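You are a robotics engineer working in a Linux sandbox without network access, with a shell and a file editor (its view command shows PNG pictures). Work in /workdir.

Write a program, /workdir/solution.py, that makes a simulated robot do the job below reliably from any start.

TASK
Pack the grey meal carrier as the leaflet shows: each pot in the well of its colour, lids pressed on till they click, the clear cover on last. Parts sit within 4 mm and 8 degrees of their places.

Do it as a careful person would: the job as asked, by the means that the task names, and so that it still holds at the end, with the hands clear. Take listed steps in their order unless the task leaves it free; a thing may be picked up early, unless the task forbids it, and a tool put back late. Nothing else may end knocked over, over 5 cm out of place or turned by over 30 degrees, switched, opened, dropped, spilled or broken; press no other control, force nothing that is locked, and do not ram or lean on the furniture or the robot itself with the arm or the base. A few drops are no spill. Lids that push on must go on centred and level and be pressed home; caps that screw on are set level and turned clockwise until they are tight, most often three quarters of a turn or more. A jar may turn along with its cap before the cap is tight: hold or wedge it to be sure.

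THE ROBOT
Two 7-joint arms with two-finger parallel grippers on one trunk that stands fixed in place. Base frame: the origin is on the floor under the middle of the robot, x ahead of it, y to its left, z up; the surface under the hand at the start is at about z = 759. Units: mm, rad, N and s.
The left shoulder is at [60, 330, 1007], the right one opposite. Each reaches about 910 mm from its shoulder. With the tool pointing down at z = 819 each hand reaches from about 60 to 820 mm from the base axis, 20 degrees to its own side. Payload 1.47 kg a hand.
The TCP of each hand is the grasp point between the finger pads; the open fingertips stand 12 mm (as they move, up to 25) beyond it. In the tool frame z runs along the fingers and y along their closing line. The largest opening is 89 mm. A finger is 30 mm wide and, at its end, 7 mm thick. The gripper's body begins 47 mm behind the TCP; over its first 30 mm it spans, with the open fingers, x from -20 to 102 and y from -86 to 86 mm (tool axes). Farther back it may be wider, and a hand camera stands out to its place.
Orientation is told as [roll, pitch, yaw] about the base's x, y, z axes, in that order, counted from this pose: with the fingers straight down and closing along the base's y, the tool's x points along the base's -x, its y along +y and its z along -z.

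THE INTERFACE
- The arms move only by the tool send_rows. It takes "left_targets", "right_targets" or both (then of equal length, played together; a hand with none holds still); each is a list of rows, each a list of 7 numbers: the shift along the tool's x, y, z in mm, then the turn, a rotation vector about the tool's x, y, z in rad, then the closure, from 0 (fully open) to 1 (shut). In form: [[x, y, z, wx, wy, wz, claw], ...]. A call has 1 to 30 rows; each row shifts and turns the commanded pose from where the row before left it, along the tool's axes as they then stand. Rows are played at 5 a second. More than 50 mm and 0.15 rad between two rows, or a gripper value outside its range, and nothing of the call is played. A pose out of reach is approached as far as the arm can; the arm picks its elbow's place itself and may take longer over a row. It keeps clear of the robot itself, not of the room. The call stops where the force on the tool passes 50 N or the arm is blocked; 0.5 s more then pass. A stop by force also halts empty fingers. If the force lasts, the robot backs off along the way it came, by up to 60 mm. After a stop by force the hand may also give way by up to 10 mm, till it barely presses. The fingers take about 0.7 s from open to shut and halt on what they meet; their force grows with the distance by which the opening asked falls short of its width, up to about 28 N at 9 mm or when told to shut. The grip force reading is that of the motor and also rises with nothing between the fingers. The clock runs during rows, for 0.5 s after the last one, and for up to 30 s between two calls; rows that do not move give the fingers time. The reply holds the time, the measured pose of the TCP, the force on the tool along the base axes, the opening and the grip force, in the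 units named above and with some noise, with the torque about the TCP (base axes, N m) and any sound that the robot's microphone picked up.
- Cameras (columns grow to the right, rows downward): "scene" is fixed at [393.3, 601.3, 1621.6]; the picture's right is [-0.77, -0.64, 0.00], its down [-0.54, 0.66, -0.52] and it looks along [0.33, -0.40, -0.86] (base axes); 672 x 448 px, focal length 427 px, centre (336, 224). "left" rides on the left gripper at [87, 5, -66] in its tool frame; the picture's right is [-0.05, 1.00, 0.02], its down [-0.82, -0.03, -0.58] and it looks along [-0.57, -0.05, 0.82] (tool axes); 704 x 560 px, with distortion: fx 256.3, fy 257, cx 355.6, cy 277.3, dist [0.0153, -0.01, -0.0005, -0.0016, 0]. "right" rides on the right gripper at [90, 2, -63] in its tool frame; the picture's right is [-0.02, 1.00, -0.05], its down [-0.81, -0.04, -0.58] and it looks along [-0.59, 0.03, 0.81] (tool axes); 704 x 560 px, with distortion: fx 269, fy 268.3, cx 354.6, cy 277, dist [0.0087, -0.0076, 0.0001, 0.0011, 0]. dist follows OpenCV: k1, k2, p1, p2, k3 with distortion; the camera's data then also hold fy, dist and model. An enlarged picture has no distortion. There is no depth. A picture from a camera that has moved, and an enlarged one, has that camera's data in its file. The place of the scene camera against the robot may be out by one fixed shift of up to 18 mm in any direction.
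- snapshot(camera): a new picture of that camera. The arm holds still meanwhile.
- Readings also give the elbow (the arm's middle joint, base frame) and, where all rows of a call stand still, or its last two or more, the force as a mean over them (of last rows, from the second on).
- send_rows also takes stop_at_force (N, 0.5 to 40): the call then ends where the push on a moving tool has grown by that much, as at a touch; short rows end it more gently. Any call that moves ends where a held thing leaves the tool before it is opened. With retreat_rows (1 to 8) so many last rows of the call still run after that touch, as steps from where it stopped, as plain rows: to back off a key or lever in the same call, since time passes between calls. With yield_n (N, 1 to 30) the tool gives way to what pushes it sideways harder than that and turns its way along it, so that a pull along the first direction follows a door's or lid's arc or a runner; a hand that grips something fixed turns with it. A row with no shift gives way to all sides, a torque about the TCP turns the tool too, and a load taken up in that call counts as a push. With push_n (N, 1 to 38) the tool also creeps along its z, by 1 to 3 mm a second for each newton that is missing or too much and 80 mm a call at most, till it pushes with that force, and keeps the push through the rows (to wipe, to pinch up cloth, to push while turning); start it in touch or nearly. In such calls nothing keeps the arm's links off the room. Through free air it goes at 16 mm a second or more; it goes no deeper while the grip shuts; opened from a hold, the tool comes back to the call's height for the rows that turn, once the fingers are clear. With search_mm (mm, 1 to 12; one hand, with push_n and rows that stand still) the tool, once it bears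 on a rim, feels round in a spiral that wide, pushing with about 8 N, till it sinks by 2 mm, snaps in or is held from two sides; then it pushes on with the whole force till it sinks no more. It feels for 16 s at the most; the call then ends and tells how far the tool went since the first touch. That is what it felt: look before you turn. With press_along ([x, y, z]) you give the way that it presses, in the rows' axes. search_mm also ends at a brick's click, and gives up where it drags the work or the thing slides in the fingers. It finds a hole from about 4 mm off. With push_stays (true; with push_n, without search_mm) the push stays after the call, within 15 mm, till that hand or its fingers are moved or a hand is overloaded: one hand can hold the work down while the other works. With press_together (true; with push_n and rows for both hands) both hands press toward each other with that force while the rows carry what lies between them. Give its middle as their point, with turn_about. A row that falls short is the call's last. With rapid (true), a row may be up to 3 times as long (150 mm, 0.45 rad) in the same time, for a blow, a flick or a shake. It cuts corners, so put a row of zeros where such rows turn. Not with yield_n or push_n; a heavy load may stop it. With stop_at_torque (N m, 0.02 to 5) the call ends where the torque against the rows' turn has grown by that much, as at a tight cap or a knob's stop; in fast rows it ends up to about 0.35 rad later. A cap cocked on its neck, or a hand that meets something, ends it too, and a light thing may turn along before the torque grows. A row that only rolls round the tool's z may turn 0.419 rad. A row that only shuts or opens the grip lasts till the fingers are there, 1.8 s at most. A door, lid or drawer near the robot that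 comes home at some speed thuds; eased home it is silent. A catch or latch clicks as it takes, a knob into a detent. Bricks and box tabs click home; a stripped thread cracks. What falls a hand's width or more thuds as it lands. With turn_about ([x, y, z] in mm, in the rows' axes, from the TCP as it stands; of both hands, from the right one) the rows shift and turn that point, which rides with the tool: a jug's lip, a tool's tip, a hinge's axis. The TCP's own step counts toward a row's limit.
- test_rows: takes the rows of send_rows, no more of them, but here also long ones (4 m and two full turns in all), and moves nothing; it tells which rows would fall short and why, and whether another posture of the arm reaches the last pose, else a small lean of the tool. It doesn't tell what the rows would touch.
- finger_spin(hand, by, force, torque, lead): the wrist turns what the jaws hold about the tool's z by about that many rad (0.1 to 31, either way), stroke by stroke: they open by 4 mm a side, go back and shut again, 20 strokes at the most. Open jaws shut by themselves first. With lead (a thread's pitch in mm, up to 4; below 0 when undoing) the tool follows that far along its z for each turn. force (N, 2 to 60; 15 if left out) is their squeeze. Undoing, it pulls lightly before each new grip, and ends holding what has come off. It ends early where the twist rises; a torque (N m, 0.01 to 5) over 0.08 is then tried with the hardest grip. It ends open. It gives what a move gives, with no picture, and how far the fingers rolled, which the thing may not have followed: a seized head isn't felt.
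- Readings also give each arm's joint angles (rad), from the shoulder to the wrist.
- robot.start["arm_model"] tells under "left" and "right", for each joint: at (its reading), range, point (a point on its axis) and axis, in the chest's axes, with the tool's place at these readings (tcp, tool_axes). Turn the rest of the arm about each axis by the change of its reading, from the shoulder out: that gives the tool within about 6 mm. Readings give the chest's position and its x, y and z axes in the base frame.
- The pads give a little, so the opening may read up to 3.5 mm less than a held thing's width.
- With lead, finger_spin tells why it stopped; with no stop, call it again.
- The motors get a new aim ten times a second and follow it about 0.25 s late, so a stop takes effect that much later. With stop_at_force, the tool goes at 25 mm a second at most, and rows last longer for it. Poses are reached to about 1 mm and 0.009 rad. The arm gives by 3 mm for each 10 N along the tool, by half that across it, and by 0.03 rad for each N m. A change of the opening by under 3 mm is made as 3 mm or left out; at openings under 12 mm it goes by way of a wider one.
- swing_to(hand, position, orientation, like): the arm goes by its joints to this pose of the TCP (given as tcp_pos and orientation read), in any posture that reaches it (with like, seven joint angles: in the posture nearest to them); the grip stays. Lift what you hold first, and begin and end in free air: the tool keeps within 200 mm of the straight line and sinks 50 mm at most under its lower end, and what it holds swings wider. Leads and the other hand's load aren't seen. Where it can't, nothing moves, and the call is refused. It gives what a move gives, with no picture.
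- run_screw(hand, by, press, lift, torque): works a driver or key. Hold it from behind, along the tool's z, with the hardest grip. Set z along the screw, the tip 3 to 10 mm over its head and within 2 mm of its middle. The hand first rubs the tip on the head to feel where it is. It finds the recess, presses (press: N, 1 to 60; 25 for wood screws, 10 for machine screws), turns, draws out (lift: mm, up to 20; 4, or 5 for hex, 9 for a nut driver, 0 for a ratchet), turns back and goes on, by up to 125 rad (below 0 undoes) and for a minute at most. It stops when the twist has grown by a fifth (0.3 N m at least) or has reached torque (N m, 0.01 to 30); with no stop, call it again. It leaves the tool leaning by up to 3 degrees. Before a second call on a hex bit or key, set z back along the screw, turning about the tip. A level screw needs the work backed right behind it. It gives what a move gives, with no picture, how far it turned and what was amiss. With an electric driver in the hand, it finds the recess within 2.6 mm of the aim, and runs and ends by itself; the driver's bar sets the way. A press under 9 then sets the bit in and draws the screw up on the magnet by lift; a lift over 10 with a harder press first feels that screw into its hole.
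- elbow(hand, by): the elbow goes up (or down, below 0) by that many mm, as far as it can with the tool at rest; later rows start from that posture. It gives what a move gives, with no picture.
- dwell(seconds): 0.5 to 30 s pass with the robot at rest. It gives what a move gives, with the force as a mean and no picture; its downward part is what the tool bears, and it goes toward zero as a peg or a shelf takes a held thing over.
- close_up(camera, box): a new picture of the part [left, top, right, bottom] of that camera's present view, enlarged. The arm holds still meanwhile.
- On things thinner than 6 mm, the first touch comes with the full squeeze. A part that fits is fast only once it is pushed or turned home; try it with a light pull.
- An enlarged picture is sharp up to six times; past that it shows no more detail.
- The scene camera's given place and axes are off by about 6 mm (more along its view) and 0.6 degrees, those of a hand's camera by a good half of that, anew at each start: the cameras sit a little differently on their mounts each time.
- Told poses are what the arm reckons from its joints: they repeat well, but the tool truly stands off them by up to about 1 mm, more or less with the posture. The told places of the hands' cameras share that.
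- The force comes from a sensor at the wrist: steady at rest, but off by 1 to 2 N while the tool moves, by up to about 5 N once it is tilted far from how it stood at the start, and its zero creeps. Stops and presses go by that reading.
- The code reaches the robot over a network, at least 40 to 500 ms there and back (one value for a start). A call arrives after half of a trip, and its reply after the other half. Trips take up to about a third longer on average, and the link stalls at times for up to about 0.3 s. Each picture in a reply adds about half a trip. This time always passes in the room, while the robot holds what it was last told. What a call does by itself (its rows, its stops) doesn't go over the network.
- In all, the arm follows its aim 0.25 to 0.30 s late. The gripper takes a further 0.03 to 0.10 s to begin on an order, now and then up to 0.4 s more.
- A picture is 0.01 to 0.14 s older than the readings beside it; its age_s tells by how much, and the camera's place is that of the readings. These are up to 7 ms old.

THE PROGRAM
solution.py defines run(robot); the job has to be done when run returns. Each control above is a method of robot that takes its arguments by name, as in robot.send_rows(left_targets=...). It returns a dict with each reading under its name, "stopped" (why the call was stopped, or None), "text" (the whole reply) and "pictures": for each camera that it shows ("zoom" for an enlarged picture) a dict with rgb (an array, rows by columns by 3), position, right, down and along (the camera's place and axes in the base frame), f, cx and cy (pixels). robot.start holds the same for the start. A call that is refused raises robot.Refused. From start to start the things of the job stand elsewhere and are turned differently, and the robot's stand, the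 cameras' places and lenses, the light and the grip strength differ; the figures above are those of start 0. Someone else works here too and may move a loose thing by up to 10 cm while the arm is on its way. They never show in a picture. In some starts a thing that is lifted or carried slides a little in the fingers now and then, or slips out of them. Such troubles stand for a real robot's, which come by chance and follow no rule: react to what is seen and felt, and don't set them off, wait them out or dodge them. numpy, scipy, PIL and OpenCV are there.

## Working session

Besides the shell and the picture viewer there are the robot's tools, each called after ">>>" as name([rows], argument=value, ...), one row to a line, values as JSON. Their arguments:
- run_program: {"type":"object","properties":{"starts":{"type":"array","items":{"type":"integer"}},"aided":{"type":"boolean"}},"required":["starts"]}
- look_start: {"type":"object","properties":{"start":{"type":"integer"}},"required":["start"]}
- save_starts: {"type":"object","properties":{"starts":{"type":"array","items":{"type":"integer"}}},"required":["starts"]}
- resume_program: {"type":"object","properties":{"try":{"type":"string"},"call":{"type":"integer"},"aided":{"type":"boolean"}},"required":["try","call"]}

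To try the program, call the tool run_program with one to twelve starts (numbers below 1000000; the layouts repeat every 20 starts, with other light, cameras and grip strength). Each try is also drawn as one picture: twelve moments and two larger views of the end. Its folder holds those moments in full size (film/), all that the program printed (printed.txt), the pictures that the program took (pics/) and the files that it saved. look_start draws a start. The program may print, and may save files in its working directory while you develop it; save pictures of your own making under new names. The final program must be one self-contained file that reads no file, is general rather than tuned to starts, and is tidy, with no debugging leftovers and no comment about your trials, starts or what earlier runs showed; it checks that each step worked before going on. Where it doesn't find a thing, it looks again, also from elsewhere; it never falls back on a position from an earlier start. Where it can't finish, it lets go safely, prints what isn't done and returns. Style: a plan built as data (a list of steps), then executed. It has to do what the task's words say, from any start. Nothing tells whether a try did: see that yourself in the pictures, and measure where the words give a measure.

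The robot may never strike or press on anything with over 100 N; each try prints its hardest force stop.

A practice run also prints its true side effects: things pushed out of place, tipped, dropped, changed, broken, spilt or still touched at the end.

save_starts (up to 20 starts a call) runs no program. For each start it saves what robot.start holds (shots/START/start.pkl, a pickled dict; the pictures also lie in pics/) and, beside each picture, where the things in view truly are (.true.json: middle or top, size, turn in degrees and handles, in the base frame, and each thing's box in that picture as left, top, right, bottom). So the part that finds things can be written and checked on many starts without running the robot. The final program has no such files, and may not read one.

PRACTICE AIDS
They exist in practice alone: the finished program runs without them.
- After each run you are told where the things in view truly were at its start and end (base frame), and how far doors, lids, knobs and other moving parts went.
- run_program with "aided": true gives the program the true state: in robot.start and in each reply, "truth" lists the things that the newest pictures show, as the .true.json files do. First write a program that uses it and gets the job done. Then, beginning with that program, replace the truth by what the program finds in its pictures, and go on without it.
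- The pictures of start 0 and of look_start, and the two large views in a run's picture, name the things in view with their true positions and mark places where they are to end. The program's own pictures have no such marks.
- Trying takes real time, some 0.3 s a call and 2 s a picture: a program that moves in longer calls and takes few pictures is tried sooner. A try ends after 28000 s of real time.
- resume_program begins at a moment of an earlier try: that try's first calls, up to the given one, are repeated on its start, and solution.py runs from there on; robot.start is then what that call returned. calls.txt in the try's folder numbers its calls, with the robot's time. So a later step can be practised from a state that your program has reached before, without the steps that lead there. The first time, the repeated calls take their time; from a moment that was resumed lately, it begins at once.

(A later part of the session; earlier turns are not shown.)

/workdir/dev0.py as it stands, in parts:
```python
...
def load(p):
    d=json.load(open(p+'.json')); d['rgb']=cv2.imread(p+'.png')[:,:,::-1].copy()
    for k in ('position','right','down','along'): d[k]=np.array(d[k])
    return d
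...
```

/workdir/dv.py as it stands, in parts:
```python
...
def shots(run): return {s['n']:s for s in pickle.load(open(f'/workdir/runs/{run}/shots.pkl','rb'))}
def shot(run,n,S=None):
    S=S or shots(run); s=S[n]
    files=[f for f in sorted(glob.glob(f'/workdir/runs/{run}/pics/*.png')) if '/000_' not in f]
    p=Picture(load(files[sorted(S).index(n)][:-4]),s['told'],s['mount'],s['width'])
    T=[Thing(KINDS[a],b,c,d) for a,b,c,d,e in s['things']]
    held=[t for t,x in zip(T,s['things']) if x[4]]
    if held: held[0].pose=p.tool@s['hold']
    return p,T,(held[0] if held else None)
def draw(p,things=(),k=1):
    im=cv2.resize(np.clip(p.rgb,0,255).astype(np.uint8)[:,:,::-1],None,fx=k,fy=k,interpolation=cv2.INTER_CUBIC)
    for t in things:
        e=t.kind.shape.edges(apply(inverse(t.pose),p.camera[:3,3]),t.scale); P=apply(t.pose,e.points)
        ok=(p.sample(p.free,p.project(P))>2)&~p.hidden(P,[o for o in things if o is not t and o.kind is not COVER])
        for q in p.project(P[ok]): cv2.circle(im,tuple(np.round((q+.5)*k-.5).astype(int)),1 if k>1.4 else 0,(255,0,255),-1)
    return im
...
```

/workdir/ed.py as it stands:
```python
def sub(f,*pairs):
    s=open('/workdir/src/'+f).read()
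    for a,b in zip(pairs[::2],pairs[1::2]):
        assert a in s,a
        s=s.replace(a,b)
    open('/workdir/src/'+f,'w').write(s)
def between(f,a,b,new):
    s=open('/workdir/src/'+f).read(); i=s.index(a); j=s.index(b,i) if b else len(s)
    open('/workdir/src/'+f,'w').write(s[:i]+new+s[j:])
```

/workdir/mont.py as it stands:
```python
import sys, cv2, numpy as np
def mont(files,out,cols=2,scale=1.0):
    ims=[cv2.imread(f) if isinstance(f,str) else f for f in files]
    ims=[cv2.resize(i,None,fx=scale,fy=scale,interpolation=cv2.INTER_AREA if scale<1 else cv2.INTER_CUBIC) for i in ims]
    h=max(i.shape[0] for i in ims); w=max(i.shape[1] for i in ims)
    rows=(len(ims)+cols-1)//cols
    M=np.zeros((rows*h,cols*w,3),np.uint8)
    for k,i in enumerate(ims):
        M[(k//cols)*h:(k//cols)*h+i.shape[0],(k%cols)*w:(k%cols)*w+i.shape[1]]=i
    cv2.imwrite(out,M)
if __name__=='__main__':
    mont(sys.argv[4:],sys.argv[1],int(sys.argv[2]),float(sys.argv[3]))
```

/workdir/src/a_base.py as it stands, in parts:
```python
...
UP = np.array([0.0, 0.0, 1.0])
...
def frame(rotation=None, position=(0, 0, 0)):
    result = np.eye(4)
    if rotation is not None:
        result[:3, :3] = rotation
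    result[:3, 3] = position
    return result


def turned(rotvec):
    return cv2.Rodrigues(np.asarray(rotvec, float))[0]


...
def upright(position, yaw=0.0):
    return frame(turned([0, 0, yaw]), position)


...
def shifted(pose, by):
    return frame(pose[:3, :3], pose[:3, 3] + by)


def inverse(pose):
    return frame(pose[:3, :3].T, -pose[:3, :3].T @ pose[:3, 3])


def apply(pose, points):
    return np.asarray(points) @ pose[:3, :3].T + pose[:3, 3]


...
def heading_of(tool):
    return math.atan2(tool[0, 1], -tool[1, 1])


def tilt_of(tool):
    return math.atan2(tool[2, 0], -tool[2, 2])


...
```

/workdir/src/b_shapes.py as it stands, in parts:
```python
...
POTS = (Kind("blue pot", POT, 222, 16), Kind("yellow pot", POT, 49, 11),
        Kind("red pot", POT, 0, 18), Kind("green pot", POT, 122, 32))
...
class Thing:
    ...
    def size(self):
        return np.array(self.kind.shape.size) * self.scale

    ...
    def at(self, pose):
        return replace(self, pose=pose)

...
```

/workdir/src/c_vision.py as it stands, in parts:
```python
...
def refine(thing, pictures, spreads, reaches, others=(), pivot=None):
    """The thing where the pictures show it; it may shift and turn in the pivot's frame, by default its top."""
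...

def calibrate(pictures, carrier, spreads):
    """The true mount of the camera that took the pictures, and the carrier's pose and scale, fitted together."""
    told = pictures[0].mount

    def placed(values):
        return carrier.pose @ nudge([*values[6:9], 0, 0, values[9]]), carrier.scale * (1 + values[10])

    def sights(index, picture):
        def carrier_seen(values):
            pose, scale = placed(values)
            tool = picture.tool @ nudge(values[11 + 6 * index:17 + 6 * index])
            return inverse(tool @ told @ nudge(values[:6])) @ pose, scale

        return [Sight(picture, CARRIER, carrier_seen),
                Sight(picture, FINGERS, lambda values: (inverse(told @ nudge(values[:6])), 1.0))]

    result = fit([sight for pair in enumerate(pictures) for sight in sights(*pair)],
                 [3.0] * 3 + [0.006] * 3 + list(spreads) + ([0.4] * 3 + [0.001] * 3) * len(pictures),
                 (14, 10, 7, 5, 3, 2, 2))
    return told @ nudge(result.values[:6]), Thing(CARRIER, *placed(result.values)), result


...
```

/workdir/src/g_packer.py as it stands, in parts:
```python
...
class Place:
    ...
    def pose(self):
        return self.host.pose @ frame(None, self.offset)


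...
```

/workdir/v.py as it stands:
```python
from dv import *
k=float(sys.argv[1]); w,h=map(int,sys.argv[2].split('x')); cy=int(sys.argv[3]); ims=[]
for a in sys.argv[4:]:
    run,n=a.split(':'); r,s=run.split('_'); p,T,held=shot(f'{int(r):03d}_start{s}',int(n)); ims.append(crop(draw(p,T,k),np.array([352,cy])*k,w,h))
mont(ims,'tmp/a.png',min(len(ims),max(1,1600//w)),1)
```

```bash
cd /workdir && ls runs | tail -20; cat runs/011_start1/log.txt | cut -c1-220 | head -150; cat t16.py
```

```text
006_start30
006_start32
006_start33
006_start34
006_start39
007_start0
008_start0
009_start0
010_start0
010_start1
010_start2
010_start3
011_start0
011_start1
011_start2
011_start4
011_start5
011_start6
011_start7
011_start8
#3 #5 #7 #9 #11 calib left 3 0.97 [712.7 113.6 756.5] 1.00
wells [0.0 0.0 0.0 2.0 0.0 0.0 2.0 0.0 0.0 2.0 0.0 0.0 1.3 0.0 0.3 0.0]
#14 #16 #18 calib right 1 0.98 [712.4 114.3 757.1] 1.00
search cold pack 0.68 0.85 484 True [584.5 196.8 756.8]
search cover 0.69 0.94 178 True [699.4 380.2 757.0]
search oatcakes 0.72 0.91 264 True [863.4 -103.8 756.7]
search blue pot 0.71 0.90 372 True [691.2 -255.3 756.7]
search yellow pot 0.78 0.82 363 True [692.6 -146.7 756.4]
search red pot 0.71 0.80 458 True [533.2 87.1 756.3]
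search green pot 0.60 0.87 299 True [525.9 12.1 756.5]
search juice 0.59 0.94 185 True [912.2 -163.2 756.6]
search lid 0.81 0.96 232 True [663.8 -82.3 756.7]
search lid 0.73 1.00 170 True [625.0 -207.4 756.7]
search lid 0.73 0.91 245 True [572.6 -73.4 756.7]
search lid 0.62 0.90 154 True [546.7 -229.1 756.7]
===== cold pack into the carrier
route cold pack [('left', 5, 7)] [array([708.,  68.])]
#21 review cold pack 0.97 150 [0.3 0.2 0.1]
grip 22.01 22.10 16.60 [-0.4 0.1 0.1]
#25 hold 0.96 78 [0.1 0.1 0.1] [0.0 -0.2 0.0] [0.3 0.4]
   hold changed
#28 hold 1.00 77 [0.6 -0.1 0.5] [-0.1 0.1 -0.0] [0.3 0.6]
carrier 0.89 422 [-0.0 0.4 0.3] 0.20
#30 hold 1.00 77 [0.6 -0.0 0.6] [-0.1 0.1 -0.1] [0.3 0.6]
carrier 0.81 411 [-0.1 -0.2 -0.0] -0.11
   #32 send_rows 82.30 ['stopped in row 23 (left hand): touch']
seat [1.5 0.2 0.3] [0.2 0.0 -0.2]
#35 carrier 0.80 388 [-0.1 0.3 0.2] 0.06
inspect 1.00 128 [-0.3 1.9 1.2] [0.2 0.0 0.0]
===== green pot into its well
route green pot [('left', 10, 3)] [array([763., 207.])]
#37 review green pot 0.83 117 [1.0 -0.4 -0.0]
grip 53.23 50.90 16.60 [-0.1 -0.3 0.4]
#41 hold 0.90 83 [-0.5 -0.4 -0.4] [0.0 0.2 -0.0] [0.2 0.3]
   hold changed
#44 hold 0.93 83 [1.5 0.1 0.1] [0.0 2.1 0.0] [0.2 0.3]
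   hold changed
carrier 0.98 251 [-0.0 -0.3 -0.0] -0.03
#46 hold 0.90 83 [-0.1 -0.0 -0.4] [-0.0 -0.2 -0.0] [0.2 0.3]
carrier 0.88 200 [-0.2 -0.1 -0.1] 0.21
   #48 send_rows 109.20 ['stopped in row 24 (left hand): touch']
seat [1.6 0.1 -0.1] [0.0 0.2 0.2]
#51 carrier 0.89 281 [0.4 0.2 -0.1] -0.07
inspect 0.75 88 [-0.8 0.4 -0.1] [0.2 -0.3 0.0]
===== red pot into its well
route red pot [('left', 15, 9)] [array([755., 127.])]
#53 review red pot 0.81 108 [0.8 -0.4 0.0]
grip 53.23 49.90 14.70 [-0.2 0.3 0.6]
#57 hold 0.82 83 [-0.2 -0.5 -0.2] [0.0 0.1 -0.0] [0.2 0.3]
   hold changed
#60 hold 0.92 82 [-0.1 -0.1 -0.1] [-0.0 -0.1 -0.0] [0.2 0.3]
carrier 1.00 204 [0.1 -0.0 -0.0] -0.09
#62 hold 0.90 82 [-0.0 -0.0 -0.0] [0.0 -0.1 -0.0] [0.2 0.3]
carrier 0.90 190 [0.1 -0.1 0.1] -0.04
   #64 send_rows 136.80 ['stopped in row 24 (left hand): touch']
seat [0.6 -0.5 -0.6] [0.1 0.2 0.3]
#67 carrier 0.87 276 [-0.3 -0.1 0.0] 0.15
inspect 0.88 90 [0.9 1.1 0.4] [0.0 0.2 0.0]
===== blue pot into its well
route blue pot [('right', 20, 14)] [array([675., 136.])]
#70 review blue pot 0.77 108 [0.6 -0.1 0.0]
grip 53.23 50.90 16.50 [1.1 0.1 1.1]
#74 hold 0.98 83 [0.1 0.8 0.1] [0.0 0.1 0.0] [0.2 0.3]
   hold changed
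#77 hold 0.94 84 [0.1 0.0 -0.3] [-0.0 0.1 0.0] [0.2 0.4]
carrier 0.82 258 [0.0 -0.1 0.3] -0.07
#79 hold 0.85 83 [0.1 0.0 0.0] [0.0 0.1 0.0] [0.2 0.3]
carrier 0.69 230 [-0.1 0.1 -0.2] 0.03
   #81 send_rows 169.80 ['stopped in row 24 (right hand): touch']
seat [0.8 0.6 0.3] [0.2 0.3 0.5]
#84 carrier 0.67 241 [-0.3 -0.1 -0.1] -0.01
inspect 0.89 90 [-0.6 0.9 0.5] [-0.0 0.2 -0.0]
===== yellow pot into its well
route yellow pot [('left', 25, 18)] [array([683., 216.])]
#87 review yellow pot 0.86 108 [1.8 -0.8 -0.0]
grip 53.23 50.90 16.50 [-0.1 0.3 0.3]
#91 hold 0.95 83 [-0.5 -0.5 0.1] [-0.0 -0.0 -0.0] [0.1 0.3]
   hold changed
#94 hold 0.90 83 [0.1 0.0 0.4] [-0.0 0.0 0.0] [0.2 0.3]
carrier 0.86 280 [0.4 0.2 0.2] -0.03
#96 hold 0.88 83 [-0.1 -0.0 -0.0] [-0.0 -0.2 -0.0] [0.2 0.4]
carrier 0.73 222 [-0.2 -0.2 0.2] -0.01
   #98 send_rows 204.60 ['stopped in row 24 (left hand): touch']
seat [0.7 0.4 -0.5] [0.1 0.2 -0.1]
#101 carrier 0.76 230 [-0.1 0.1 -0.0] 0.01
inspect 0.80 90 [-0.6 0.7 0.4] [0.0 0.1 0.0]
===== lid onto the green pot
route lid [('left', 15, 13)] [array([763., 208.])]
#103 review lid 0.93 73 [0.5 -0.3 -0.0]
grip 60.03 59.30 27.50 [0.2 -0.2 0.0]
#107 hold 0.95 65 [-0.2 -0.2 -0.2] [-0.0 -0.3 0.0] [0.2 0.3]
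   hold changed
#110 hold 0.97 64 [1.5 0.0 -1.9] [-0.0 0.8 0.0] [0.2 0.6]
   hold changed
carrier 0.92 153 [0.3 -0.1 -0.4] 0.11
#112 hold 0.47 60 [1.2 -0.0 0.5] [-0.0 1.0 0.0] [0.7 0.8]
   hold changed
carrier 0.88 129 [-0.0 -0.1 -0.2] 0.01
   #114 send_rows 236.80 ['stopped in row 16 (left hand): touch']
touch [762.2 208.2 846.5] [0.5 -0.3 1.4] [-0.2 -0.1 0.6]
   #115 send_rows 239.60 ['heard: snap']
   pressed 20 [763.0 208.0 845.1] [-3.2 0.7 19.1] 58.80 True
   eased [763.4 207.9 845.2] [-1.1 -0.1 5.7] 58.80
   eased [763.3 208.0 845.2] [0.6 -0.5 2.5] 58.80
#120 carrier 0.92 185 [0.2 0.2 0.0] -0.04
inspect 0.97 77 [-0.3 0.2 -0.4] [0.0 0.1 0.0]
CLICK True
===== lid onto the red pot
route lid [('left', 10, 9)] [array([755., 126.])]
#122 review lid 0.86 78 [0.7 -0.5 -0.0]
grip 60.03 59.30 28.00 [-0.3 0.0 0.0]
#126 hold 0.95 64 [-0.4 -0.2 -0.1] [0.0 -0.1 0.0] [0.2 0.3]
   hold changed
#129 hold 0.51 61 [2.6 -0.0 1.1] [0.0 1.7 0.0] [0.5 0.8]
   hold changed
carrier 0.87 174 [-0.5 0.3 0.1] 0.07
#131 hold 0.67 60 [2.1 0.1 0.3] [0.0 2.7 0.0] [0.3 0.8]
   hold changed
carrier 0.87 158 [0.1 0.4 0.1] -0.03
   #133 send_rows 268.90 ['stopped in row 14 (left hand): touch']
touch [752.2 126.9 841.4] [1.0 0.1 2.9] [-0.5 0.1 0.7]
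   #134 send_rows 271.70 ['heard: snap']
   pressed 20 [753.6 127.3 841.3] [-2.8 1.3 20.0] 59.30 True
   eased [754.5 127.0 841.8] [-1.4 1.0 6.3] 59.30
   eased [754.6 127.0 841.9] [0.2 0.6 2.9] 59.30
   eased [754.0 126.9 841.9] [1.8 0.3 1.1] 59.30
#140 carrier 0.74 215 [-0.3 0.8 0.3] -0.37
inspect 0.74 54 [0.6 1.3 0.8] [0.0 -0.0 0.0]
CLICK True
===== lid onto the blue pot
route lid [('left', 20, 17)] [array([679., 136.])]
#142 review lid 0.97 64 [0.3 -0.4 -0.0]
grip 60.03 60.00 28.20 [0.0 0.1 -0.1]
#146 hold 0.95 61 [0.3 -0.5 -0.2] [0.0 -0.3 0.0] [0.2 0.3]
   hold changed
#149 hold 0.57 60 [2.6 -0.0 1.0] [-0.0 1.8 0.0] [0.4 0.9]
   hold changed
carrier 0.60 213 [-0.4 -2.7 0.5] 0.02
#151 hold 0.58 54 [-0.8 0.1 1.6] [0.0 3.6 -0.0] [0.5 0.8]
   hold changed
carrier 0.41 121 [0.3 0.8 -0.2] -1.17
TROUBLE the carrier is not where it was
#155 hold 0.65 50 [0.6 0.0 0.1] [0.0 1.1 -0.0] [0.4 0.9]
down -2.94 [-0.9 -0.3 1.5]
route lid [('left', 0, 25)] [array([682., 136.])]
#162 review lid 0.54 80 [2.1 -0.7 -0.0]
grip 60.03 58.80 27.70 [0.2 0.2 0.0]
#166 hold 0.41 62 [2.3 -0.1 -0.1] [-0.0 0.1 0.0] [0.4 0.4]
TROUBLE the lid does not sit in the fingers as it should
#169 hold 0.60 65 [-0.0 0.1 -3.6] [0.0 -1.5 -0.0] [0.6 0.8]
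from dv import *
import os
def held_runs(runs):
  for run in runs:
    S=shots(run); prev=False
    for n,s in S.items():
        has=s['hold'] is not None
        if has:
            p,T,h=shot(run,n,S); yield run,n,p,T,h,not prev
        prev=has
R={}
for run,n,p,T,h,first in held_runs([f'011_start{i}' for i in (0,1,2,4,5,6,7,8)]):
    pivot=upright(p.tool[:3,3],heading_of(p.tool))
    if first:
        t,r=refine(h,[p],(2.0, 1.0, 0.4, 0.003, 0.01, 0.02),(12,8,5,3,2,2),pivot=pivot); hold=inverse(p.tool)@t.pose; a0=r.agreeing
        continue
    h.pose=p.tool@hold
    t,r=refine(h,[p],(1.5, 0.3, 1.5, 0.003, 0.04, 0.003),(12,8,5,3,2,2),pivot=pivot)
    d=np.linalg.norm(t.position-h.position); nm='pot' if h.kind in POTS else h.kind.name
    R.setdefault(nm,[]).append((d,r.agreeing,a0,r.seen))
    if d>1.5 or r.agreeing<.7: print(run,n,h.kind.name,round(math.degrees(tilt_of(p.tool))),'%.2f %.2f %d'%(a0,r.agreeing,r.seen),r.values[[0,2]],'%.1f'%math.degrees(r.values[4]),'d %.1f'%d)
for k,v in R.items(): print(k,len(v),*np.percentile(v,[1,50,90,99],axis=0).T)
```

View /workdir/start0/pics/000_scene.png

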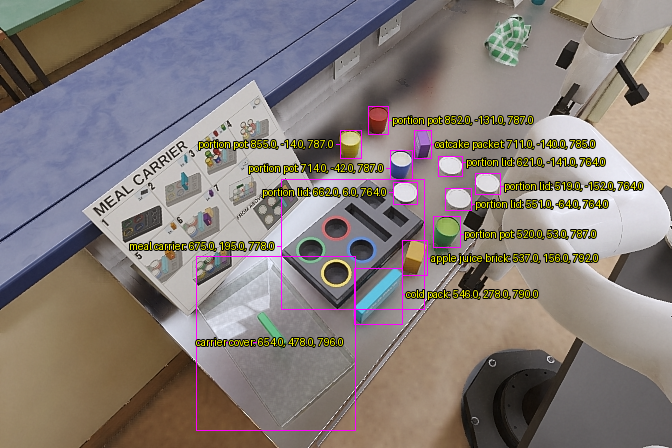

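```bash
cd /workdir && export OMP_NUM_THREADS=1 && python v.py 2.2 780x520 310 11_1:126 11_1:129 11_1:146 11_1:149
```

```text
(no output)
```

View /workdir/tmp/a.png

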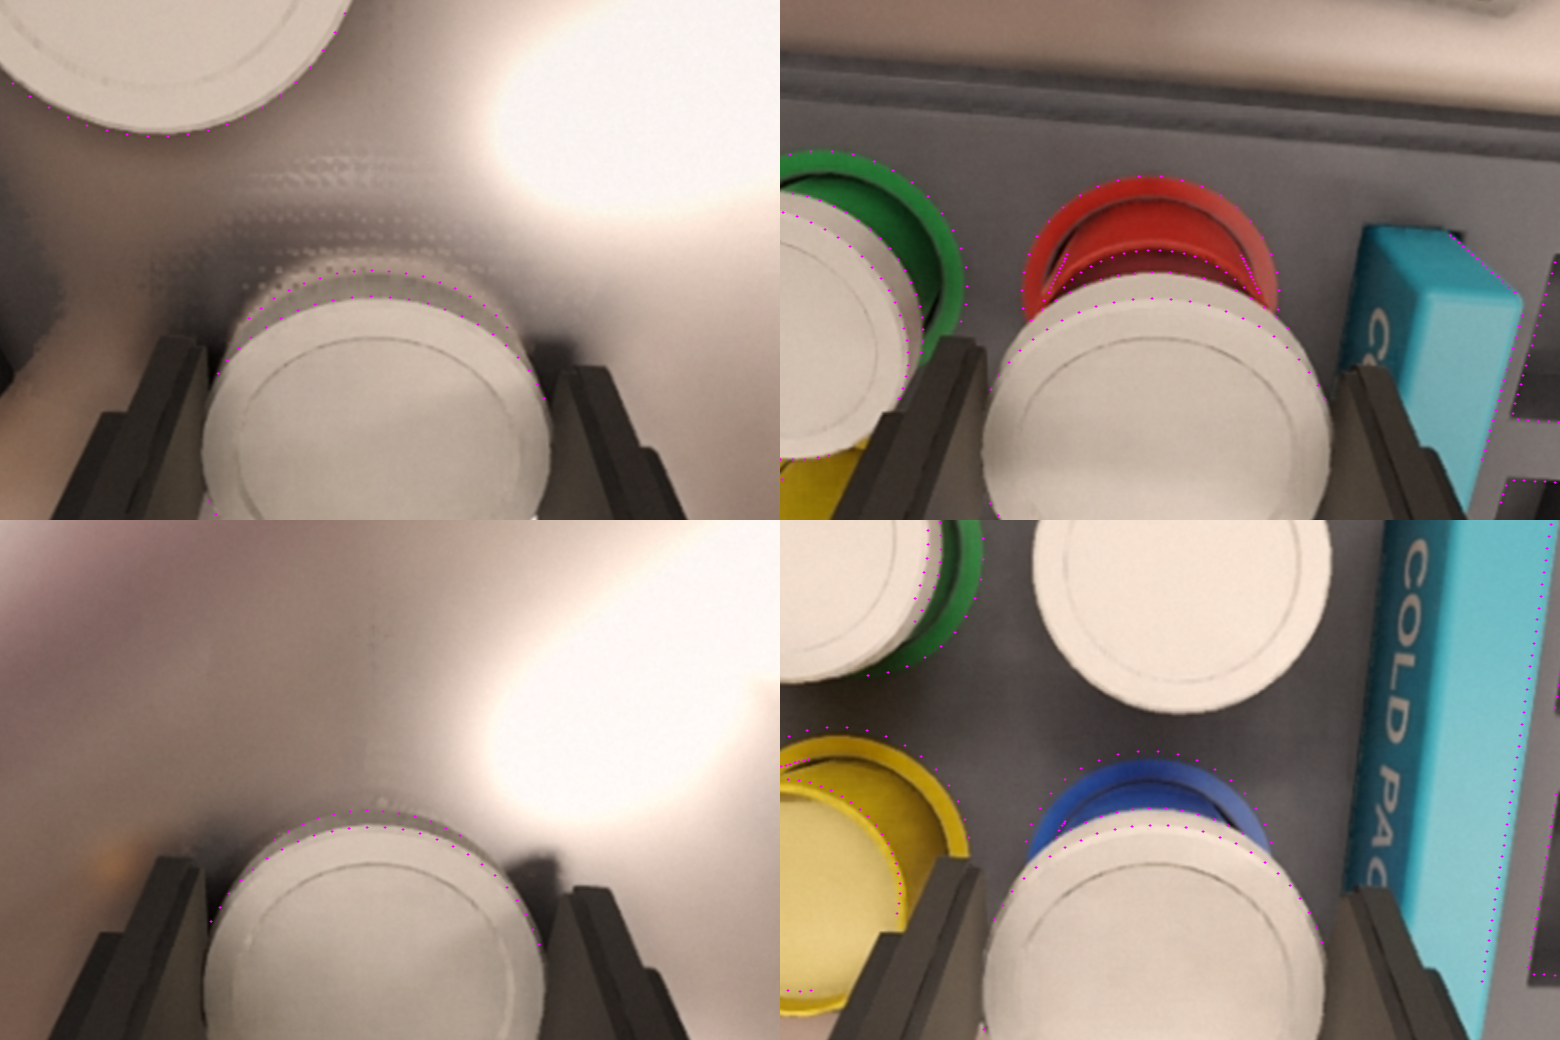

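```bash
cd /workdir && export OMP_NUM_THREADS=1 && python v.py 1.6 800x620 230 11_1:140 11_1:142 11_1:149 11_1:151; python - <<'E'
import pickle
S=pickle.load(open('/workdir/runs/011_start1/shots.pkl','rb')); print(S[10]['truth'])
E
ls runs/011_start1; head -c 1500 runs/011_start1/printed.txt; sed -n 128,152p runs/011_start1/calls.txt | cut -c1-200
```

```text
[{'name': 'meal carrier', 'centre': [713.0, 114.0, 776.0], 'size': [290.0, 180.0, 38.0], 'yaw': -96.0, 'tilt': 0, 'foot_top_z': [757.0, 795.0]}, {'name': 'portion pot', 'centre': [526.0, 12.0, 785.0], 'size': [54.0, 54.0, 56.0], 'yaw': -91.0, 'tilt': 0, 'foot_top_z': [757.0, 813.0]}, {'name': 'portion pot', 'centre': [534.0, 86.0, 785.0], 'size': [54.0, 54.0, 56.0], 'yaw': -107.0, 'tilt': 0, 'foot_top_z': [757.0, 813.0]}, {'name': 'portion pot', 'centre': [694.0, -148.0, 785.0], 'size': [54.0, 54.0, 56.0], 'yaw': -91.0, 'tilt': 0, 'foot_top_z': [757.0, 813.0]}, {'name': 'portion pot', 'centre': [692.0, -256.0, 785.0], 'size': [54.0, 54.0, 56.0], 'yaw': -94.0, 'tilt': 0, 'foot_top_z': [757.0, 813.0]}, {'name': 'cold pack', 'centre': [708.0, 67.0, 878.0], 'size': [22.0, 125.0, 62.0], 'yaw': 84.0, 'tilt': 0, 'foot_top_z': [847.0, 910.0]}, {'name': 'apple juice brick', 'centre': [913.0, -164.0, 790.0], 'size': [36.0, 46.0, 66.0], 'yaw': 58.0, 'tilt': 0, 'foot_top_z': [757.0, 823.0]}, {'name': 'oatcake packet', 'centre': [863.0, -104.0, 783.0], 'size': [28.0, 52.0, 52.0], 'yaw': -137.0, 'tilt': 0, 'foot_top_z': [757.0, 809.0]}, {'name': 'carrier cover', 'centre': [699.0, 380.0, 795.0], 'size': [290.0, 180.0, 76.0], 'yaw': -10.0, 'tilt': 0, 'foot_top_z': [757.0, 833.0]}, {'name': 'portion lid', 'centre': [573.0, -74.0, 762.0], 'size': [60.0, 60.0, 10.0], 'yaw': -65.0, 'tilt': 0, 'foot_top_z': [757.0, 767.0]}, {'name': 'portion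 lid', 'centre': [547.0, -229.0, 762.0], 'size': [60.0, 60.0, 10.0], 'yaw': -119.0, 'tilt': 0, 'foot_top_z': [757.0, 767.0]}, {'name': 'portion lid', 'centre': [664.0, -83.0, 762.0], 'size': [60.0, 60.0, 10.0], 'yaw': -76.0, 'tilt': 0, 'foot_top_z': [757.0, 767.0]}, {'name': 'portion lid', 'centre': [625.0, -208.0, 762.0], 'size': [60.0, 60.0, 10.0], 'yaw': -110.0, 'tilt': 0, 'foot_top_z': [757.0, 767.0]}, {'name': 'leaflet', 'centre': [958.0, 214.0, 890.0], 'size': [420.0, 193.0, 265.0], 'yaw': -102.0, 'tilt': 0, 'foot_top_z': [757.0, 1022.0]}]
calls.txt
film
film.png
log.txt
pics
printed.txt
shots.pkl
solution.py
not done: lid onto the blue pot
128 261.9 s send_rows
129 262.2 s snapshot
130 263.7 s send_rows
131 264.0 s snapshot
132 265.2 s send_rows
133 268.9 s send_rows
134 271.7 s send_rows
135 273.2 s send_rows
136 274.2 s send_rows
137 275.2 s send_rows
138 276.5 s send_rows
139 277.7 s send_rows
140 278.0 s snapshot
141 281.4 s send_rows
142 281.7 s snapshot
143 283.5 s send_rows
144 289.2 s send_rows
145 290.4 s send_rows
146 290.8 s snapshot
147 292.6 s send_rows
148 296.4 s send_rows
149 296.7 s snapshot
150 298.4 s send_rows
151 298.8 s snapshot
152 301.0 s send_rows
```

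View /workdir/tmp/a.png

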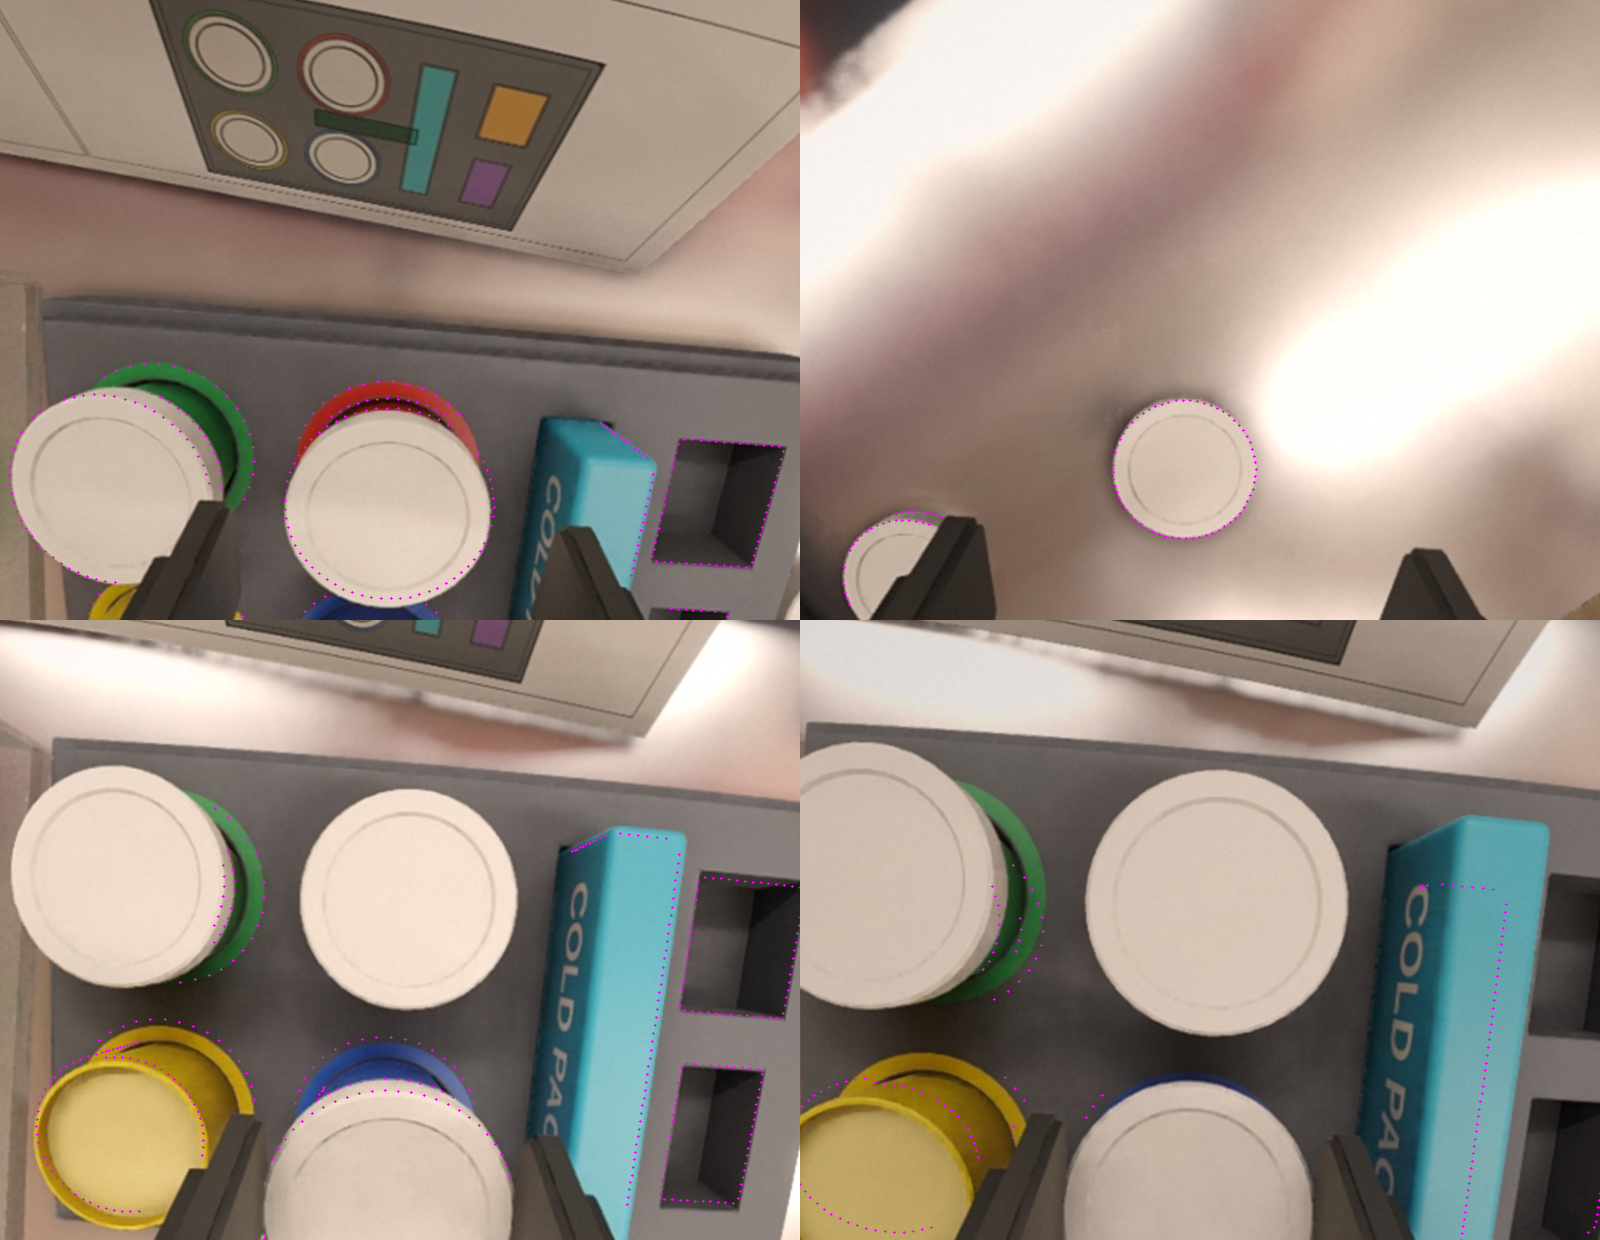

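```bash
cd /workdir && python - <<'E'
import pickle, numpy as np
S=pickle.load(open('/workdir/runs/011_start1/shots.pkl','rb'))
print([(s['n'],'%.0e'%np.abs(s['things'][0][1][:3,:3]@s['things'][0][1][:3,:3].T-np.eye(3)).max()) for s in S[8:60:3]])
E
```

```text
[(21, '2e-16'), (30, '1e-15'), (41, '3e-14'), (51, '7e-13'), (60, '4e-12'), (70, '4e-10'), (79, '2e-09'), (91, '6e-08'), (101, '1e-06'), (110, '7e-06'), (122, '9e-04'), (131, '4e-03'), (146, '1e-01'), (155, '4e-01'), (169, '4e-01'), (183, '4e-01'), (201, '4e-01')]
```

```bash
cd /workdir && export OMP_NUM_THREADS=1 && python - <<'E'
from ed import *
sub('a_base.py','''def inverse(pose):
    return frame(pose[:3, :3].T, -pose[:3, :3].T @ pose[:3, 3])''','''def inverse(pose):
    return np.linalg.inv(pose)''')
E
cat > t16.py <<'E'
from dv import *
NAMES={'cold pack':'cold pack','juice':'apple juice brick','oatcakes':'oatcake packet','lid':'portion lid','cover':'carrier cover','carrier':'meal carrier'}
def terr(t,truth,tool):
    c=apply(t.pose,t.size*UP/2); L=[x for x in truth if x['name']==NAMES.get(t.kind.name,'portion pot')]
    if not L: return np.full(4,np.nan)
    x=min(L,key=lambda x:np.linalg.norm(c-x['centre'])); return np.r_[turned([0,0,-heading_of(tool)])@(c-x['centre']),x['tilt']]
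def held_runs(runs,nmax=135):
  for run in runs:
    S=shots(run); prev=False
    for n,s in S.items():
        has=s['hold'] is not None
        if has and n<nmax:
            p,T,h=shot(run,n,S); yield run,n,p,T,h,not prev,s['truth']
        prev=has
if __name__=='__main__':
  R={}
  for run,n,p,T,h,first,truth in held_runs([f'011_start{i}' for i in (0,1,2,4,5,6,7,8)]):
    pivot=upright(p.tool[:3,3],heading_of(p.tool)); nm='pot' if h.kind in POTS else h.kind.name
    if first:
        t,r=refine(h,[p],(1.5, 1.0, 0.4, 0.003, 0.003, 0.02),(8,5,3,2,2),pivot=pivot); hold=inverse(p.tool)@t.pose; a0=r.agreeing
        R.setdefault(nm+' first',[]).append((*terr(h,truth,p.tool)[:3],*terr(t,truth,p.tool)[:3],r.agreeing,r.seen))
        continue
    h.pose=p.tool@hold
    t,r=refine(h,[p],(1.5, 0.3, 1.5, 0.003, 0.03, 0.003),(3,2,2),pivot=pivot)
    e0,e1=terr(h,truth,p.tool),terr(t,truth,p.tool)
    R.setdefault(nm,[]).append((*e0[:3],*e1[:3],r.agreeing,r.seen))
    if np.abs(e0[:3]).max()>1.6 or r.agreeing<.75 or e0[3]>1: print(run,n,h.kind.name,round(math.degrees(tilt_of(p.tool))),'%.2f %.2f %d'%(a0,r.agreeing,r.seen),e0,e1[:3],'%.1f'%math.degrees(r.values[4]))
  for k,v in R.items(): print(k,len(v),'\n  ',np.nanmean(v,axis=0),'\n  ',np.nanstd(v,axis=0),np.min(v,axis=0)[-2:])
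E
python t16.py; grep -h "left the tool" runs/01[01]*/log.txt | cut -c1-100 | head -20
```

```text
011_start0 46 green pot 2 0.76 0.95 57 [-1.09 -0.45 -0.46  2.  ] [-1.44 -0.48 -1.18] -0.2
011_start0 94 red pot 2 0.62 0.91 56 [ 1.41 -0.3   0.36  2.  ] [-0.15 -0.19 -0.85] 0.7
011_start1 46 green pot 12 0.88 0.88 56 [-0.95  0.57 -0.49  2.  ] [-1.06  0.54 -0.52] 0.2
011_start1 110 lid 14 0.93 0.41 58 [-1.13 -0.21  1.66  2.  ] [ 0.55 -0.13  1.74] 0.2
011_start1 112 lid 15 0.93 0.20 58 [-1.23 -0.28  1.91  1.  ] [-0.58 -0.29  2.01] 0.2
011_start2 46 green pot 2 0.95 0.98 59 [-0.74 -0.02 -0.53  2.  ] [-0.99 -0.04 -0.83] 0.0
011_start2 79 yellow pot 30 0.65 0.73 38 [-0.5   0.39  0.47  0.  ] [-0.55  0.35  0.18] -0.1
011_start2 93 red pot 35 0.65 0.71 36 [-0.16  0.17  0.22  0.  ] [-0.18  0.21  0.22] 0.4
011_start2 110 red pot 7 0.97 0.97 57 [-0.6   0.24 -1.37  2.  ] [-0.57  0.26 -1.43] -0.1
011_start2 126 lid 7 0.92 0.99 55 [ 0.68  0.26 -0.39  2.  ] [ 0.56  0.29 -0.49] 0.3
011_start4 46 red pot 7 0.61 0.87 57 [ 1.64 -0.35  0.77  2.  ] [ 0.23 -0.17 -0.09] 0.9
011_start4 94 green pot 7 0.54 0.97 57 [0.52 0.34 1.1  2.  ] [-0.75  0.17 -0.59] 0.1
011_start6 28 cold pack 11 0.91 0.47 24 [-0.2   0.5  11.07  2.  ] [-0.15  0.74 10.59] 0.3
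011_start6 30 cold pack 8 0.91 0.56 24 [ 0.34 -0.34 11.26  0.  ] [ 0.29 -0.09 10.69] 0.4
011_start6 34 cold pack 8 0.91 0.60 24 [ 0.64  0.16 11.82  0.  ] [ 0.72  0.39 11.29] 0.3
011_start6 38 cold pack 8 0.91 0.48 24 [ 1.39  0.27 11.2   1.  ] [ 1.37  0.5  10.8 ] 0.3
011_start6 42 cold pack 8 0.91 0.54 24 [ 0.63  0.28 11.55  1.  ] [ 0.65  0.51 11.06] 0.3
011_start7 62 yellow pot 3 0.80 0.75 56 [-0.54  0.48 -0.4   3.  ] [-0.31  0.42 -0.42] 0.5
011_start7 92 blue pot 16 0.99 0.94 54 [-0.75  0.12 -1.85  1.  ] [-0.6   0.1  -1.47] 0.3
011_start7 94 blue pot 15 0.99 0.93 54 [ 0.2   0.24 -1.88  0.  ] [ 0.18  0.25 -2.01] 0.1
011_start8 28 cold pack 0 0.64 0.60 36 [0.47 0.36 0.36 0.  ] [0.61 0.33 0.47] 0.0
011_start8 30 cold pack 0 0.64 0.64 36 [-0.24  0.82  0.59  0.  ] [-0.1   0.82  0.59] 0.0
011_start8 55 yellow pot 3 0.87 0.92 59 [-0.4   0.71  0.76  2.  ] [-1.5   0.69 -0.69] 0.0
011_start8 103 red pot 12 0.95 0.97 55 [-0.44  0.08  0.24  2.  ] [-0.97  0.07 -0.62] 0.1
cold pack first 8 
   [ 0.2  -0.12  0.36  0.2  -0.13  0.42  0.87 28.41] 
   [0.46 0.37 0.7  0.22 0.25 0.68 0.1  5.8 ] [ 0.64 23.38]
cold pack 19 
   [ 0.26  0.13  3.2   0.45  0.18  3.46  0.83 27.82] 
   [0.46 0.43 4.91 0.41 0.46 4.46 0.21 5.39] [ 0.47 22.86]
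pot first 35 
   [ 0.56  0.07 -0.1   0.1   0.09 -0.2   0.82 49.37] 
   [ 0.75  0.55  0.59  0.6   0.47  0.58  0.14 10.5 ] [ 0.46 26.99]
pot 62 
   [-0.06  0.06 -0.12 -0.46  0.06 -0.55  0.93 51.09] 
   [0.72 0.38 0.66 0.65 0.35 0.62 0.07 9.3 ] [ 0.71 26.99]
lid first 7 
   [ 0.2   0.19 -0.42  0.21  0.11 -0.44  0.88 55.82] 
   [0.16 0.45 0.28 0.38 0.24 0.26 0.07 2.11] [ 0.78 53.51]
lid 12 
   [ 0.03 -0.05  0.24  0.04 -0.04  0.14  0.87 55.95] 
   [0.58 0.32 0.78 0.32 0.32 0.83 0.26 1.78] [ 0.2  53.64]
   #199 send_rows 339.30 ['stopped in row 1 (left hand): the held thing left the tool; the commanded
<run_path>.Trouble: the left hand did not get through (stopped in row 1 (left hand): the held thing 
```

```bash
cd /workdir && export OMP_NUM_THREADS=1 && python - <<'E'
from ed import *
sub('c_vision.py','''def calibrate(pictures, carrier, spreads):''','''def track(thing, picture, spreads, jumps, others=(), pivot=None):
    """The thing close to where it was, or else one of the jumps away if the picture agrees clearly better there."""
    best, result = refine(thing, [picture], spreads, (3, 2, 2), others, pivot)
    if result.agreeing < 0.85:
        tries = [refine(thing.at(shifted(thing.pose, jump)), [picture], spreads, (7, 5, 3, 2, 2), others, pivot)
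                 for jump in jumps]
        moved, better = max(tries, key=lambda pair: pair[1].agreeing)
        if better.agreeing > result.agreeing + 0.1:
            return moved, better
    return best, result


def calibrate(pictures, carrier, spreads):''')
E
cat > t17.py <<'E'
from t16 import *
R={}; rng=np.random.default_rng(0); t0=time.time()
for run,n,p,T,h,first,truth in held_runs([f'011_start{i}' for i in (0,1,2,4,5,6,7,8)]):
    pivot=upright(p.tool[:3,3],heading_of(p.tool)); nm='pot' if h.kind in POTS else h.kind.name
    if first:
        t,r=refine(h,[p],(1.5, 1.0, 0.4, 0.003, 0.003, 0.02),(8,5,3,2,2),pivot=pivot); hold=inverse(p.tool)@t.pose; a0=r.agreeing
        continue
    for slide in (0,2,5,12):
        if nm=='lid' and slide>5: continue
        h.pose=shifted(p.tool@hold,slide*UP)
        t,r=track(h,p,(1.0, 0.3, 1.5, 0.003, 0.02, 0.003),[-d*UP for d in np.arange(0,min(26,h.size[2]),2.5)],pivot=pivot)
        e1=terr(t,truth,p.tool)
        R.setdefault((nm,slide),[]).append((*e1[:3],r.agreeing,r.seen))
        if np.abs(e1[:3]).max()>2.0 or r.agreeing<.6: print(run,n,slide,h.kind.name,round(math.degrees(tilt_of(p.tool))),'%.2f %.2f %d'%(a0,r.agreeing,r.seen),e1[:3],'%.1f'%math.degrees(r.values[4]))
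for k,v in R.items(): print(k,len(v),np.nanmean(v,axis=0),np.nanstd(v,axis=0),np.min(v,axis=0)[-2:])
print(time.time()-t0)
E
python t17.py; python v.py 1.2 530x560 260 11_6:25 11_6:28 11_8:28
```

```text
011_start0 30 2 cold pack 0 0.94 1.00 24 [ 0.02 -0.58  2.07] 0.0
011_start0 30 5 cold pack 0 0.94 1.00 23 [ 0.22 -0.57  3.34] 0.2
011_start0 30 12 cold pack 0 0.94 1.00 23 [ 0.18 -0.57  2.96] 0.2
011_start1 28 5 cold pack 5 0.94 1.00 28 [0.91 0.43 2.03] 0.0
011_start1 30 12 cold pack 5 0.94 1.00 28 [0.33 0.19 2.53] 0.3
011_start2 30 12 cold pack 5 0.98 1.00 26 [0.76 0.07 2.14] 0.4
011_start4 30 2 cold pack 0 0.87 1.00 23 [ 0.76 -0.27  2.27] -0.2
011_start4 30 5 cold pack 0 0.87 1.00 23 [ 0.8  -0.28  2.43] -0.2
011_start4 30 12 cold pack 0 0.87 1.00 23 [ 0.76 -0.27  2.26] -0.2
011_start4 109 2 yellow pot 30 0.86 0.87 40 [-1.8  -0.09 -3.93] 0.6
011_start4 109 5 yellow pot 30 0.86 0.84 40 [-1.57 -0.11 -3.58] 0.5
011_start4 109 12 yellow pot 30 0.86 0.87 40 [-1.8  -0.09 -3.93] 0.6
011_start4 111 5 yellow pot 30 0.86 0.87 40 [-1.46  0.39 -3.14] 0.5
011_start4 111 12 yellow pot 30 0.86 0.92 40 [-1.6   0.39 -3.35] 0.7
011_start5 28 5 cold pack 0 0.86 1.00 37 [1.03 0.11 2.36] 0.2
011_start5 28 12 cold pack 0 0.86 1.00 37 [0.99 0.12 2.15] 0.2
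011_start5 30 5 cold pack 0 0.86 1.00 37 [ 1.2  -0.72  3.03] 0.2
011_start5 30 12 cold pack 0 0.86 1.00 37 [ 1.15 -0.71  2.8 ] 0.1
011_start6 28 2 cold pack 11 0.91 1.00 29 [0.99 0.52 3.27] -1.0
011_start6 28 12 cold pack 11 0.91 1.00 29 [0.99 0.52 3.27] -1.0
011_start6 30 0 cold pack 8 0.91 1.00 32 [ 1.1  -0.28  2.4 ] -0.8
011_start6 30 5 cold pack 8 0.91 1.00 32 [ 1.1  -0.28  2.4 ] -0.8
011_start6 34 0 cold pack 8 0.91 1.00 32 [1.33 0.21 3.  ] -0.8
011_start6 34 2 cold pack 8 0.91 1.00 29 [1.49 0.17 4.09] -0.7
011_start6 34 5 cold pack 8 0.91 1.00 32 [1.33 0.21 3.  ] -0.8
011_start6 34 12 cold pack 8 0.91 1.00 29 [1.49 0.17 4.09] -0.7
011_start6 38 0 cold pack 8 0.91 1.00 31 [2.01 0.34 2.35] -0.7
011_start6 38 5 cold pack 8 0.91 1.00 31 [2.01 0.34 2.35] -0.7
011_start6 42 0 cold pack 8 0.91 1.00 28 [1.64 0.26 5.27] -0.5
011_start6 42 2 cold pack 8 0.91 1.00 29 [1.61 0.26 4.95] -0.5
011_start6 42 5 cold pack 8 0.91 1.00 28 [1.64 0.26 5.27] -0.5
011_start6 42 12 cold pack 8 0.91 1.00 29 [1.61 0.26 4.95] -0.5
011_start7 28 12 cold pack 1 0.85 1.00 22 [0.9  0.28 2.06] 0.0
011_start7 44 5 red pot 11 0.70 0.85 59 [-2.78  0.59 -8.67] 0.6
011_start7 44 12 red pot 11 0.70 0.87 60 [-2.83  0.59 -8.75] 0.6
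011_start7 92 12 blue pot 16 0.99 0.94 54 [-0.88  0.12 -2.08] 0.2
011_start7 94 0 blue pot 15 0.99 0.93 54 [ 0.18  0.25 -2.02] 0.1
011_start7 94 5 blue pot 15 0.99 0.93 54 [ 0.18  0.25 -2.01] 0.1
011_start7 94 12 blue pot 15 0.99 0.92 54 [ 0.13  0.25 -2.12] 0.1
011_start8 28 12 cold pack 0 0.64 0.78 35 [ 1.14 -0.02  3.11] 0.0
011_start8 30 12 cold pack 0 0.64 0.84 34 [0.45 0.51 3.18] 0.2
011_start8 71 5 blue pot 0 0.96 1.00 57 [-2.04  0.1  -1.49] 0.3
('cold pack', 0) 19 [ 0.64  0.14  1.31  0.96 29.51] [0.58 0.45 1.3  0.09 5.23] [ 0.68 22.88]
('cold pack', 2) 19 [ 0.75  0.12  1.8   0.97 29.07] [0.53 0.45 1.26 0.08 5.15] [ 0.73 22.82]
('cold pack', 5) 19 [ 0.76  0.12  1.83  0.97 29.33] [0.53 0.44 1.35 0.09 5.09] [ 0.7 22.8]
('cold pack', 12) 19 [ 0.86  0.07  2.33  0.98 28.85] [0.49 0.43 1.13 0.06 4.91] [ 0.78 22.31]
('pot', 0) 62 [-0.44  0.06 -0.57  0.93 51.08] [0.65 0.35 0.65 0.07 9.31] [ 0.7  26.99]
('pot', 2) 62 [-0.36  0.06 -0.54  0.94 51.06] [0.74 0.35 0.87 0.07 9.14] [ 0.71 26.98]
('pot', 5) 62 [-0.54  0.06 -0.91  0.95 51.23] [0.7  0.34 1.3  0.06 9.12] [ 0.73 26.98]
('pot', 12) 62 [-0.55  0.06 -0.93  0.95 51.24] [0.7  0.35 1.29 0.06 9.12] [ 0.71 26.98]
('lid', 0) 12 [ 0.07 -0.04 -0.18  0.98 56.08] [0.25 0.32 0.33 0.01 2.03] [ 0.97 53.61]
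('lid', 2) 12 [ 0.35 -0.04  0.21  0.98 55.74] [0.23 0.31 0.4  0.01 1.76] [ 0.97 53.5 ]
('lid', 5) 12 [ 0.16 -0.05 -0.07  0.99 56.11] [0.58 0.32 0.64 0.01 2.07] [ 0.97 52.7 ]
19.81818985939026
```

View /workdir/tmp/a.png

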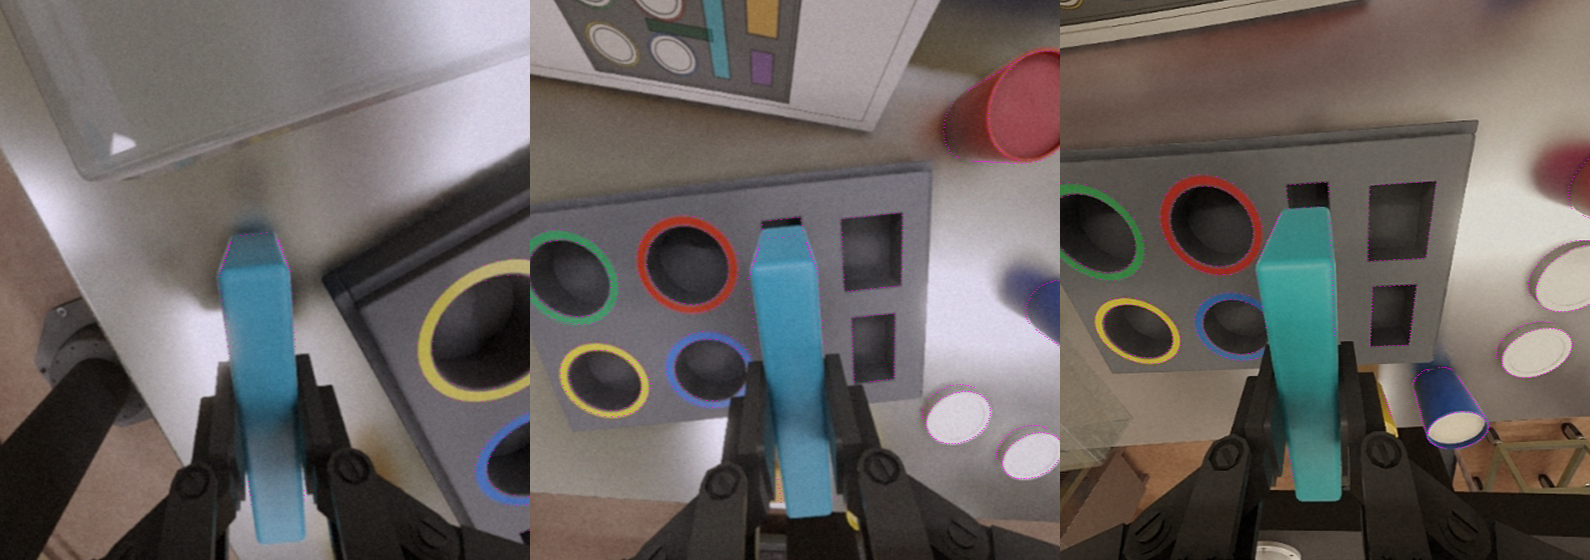

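```bash
cd /workdir && export OMP_NUM_THREADS=1 && cat > t18.py <<'E'
from dv import *
ims=[]
for run,n in (('011_start6',28),('011_start4',109),('011_start7',44),('011_start1',129),('011_start1',122),('011_start8',28)):
    p,T,h=shot(run,n); im=draw(p,[h] if h else [],1.3)
    for c in cv2.findContours(cv2.resize((p.free>0).astype(np.uint8),None,fx=1.3,fy=1.3,interpolation=0),cv2.RETR_LIST,cv2.CHAIN_APPROX_NONE)[0]: cv2.drawContours(im,[c],0,(0,255,0),1)
    ims.append(im[250:,190:730])
mont(ims,'tmp/a.png',3,1)
E
python t18.py
```

```text
(no output)
```

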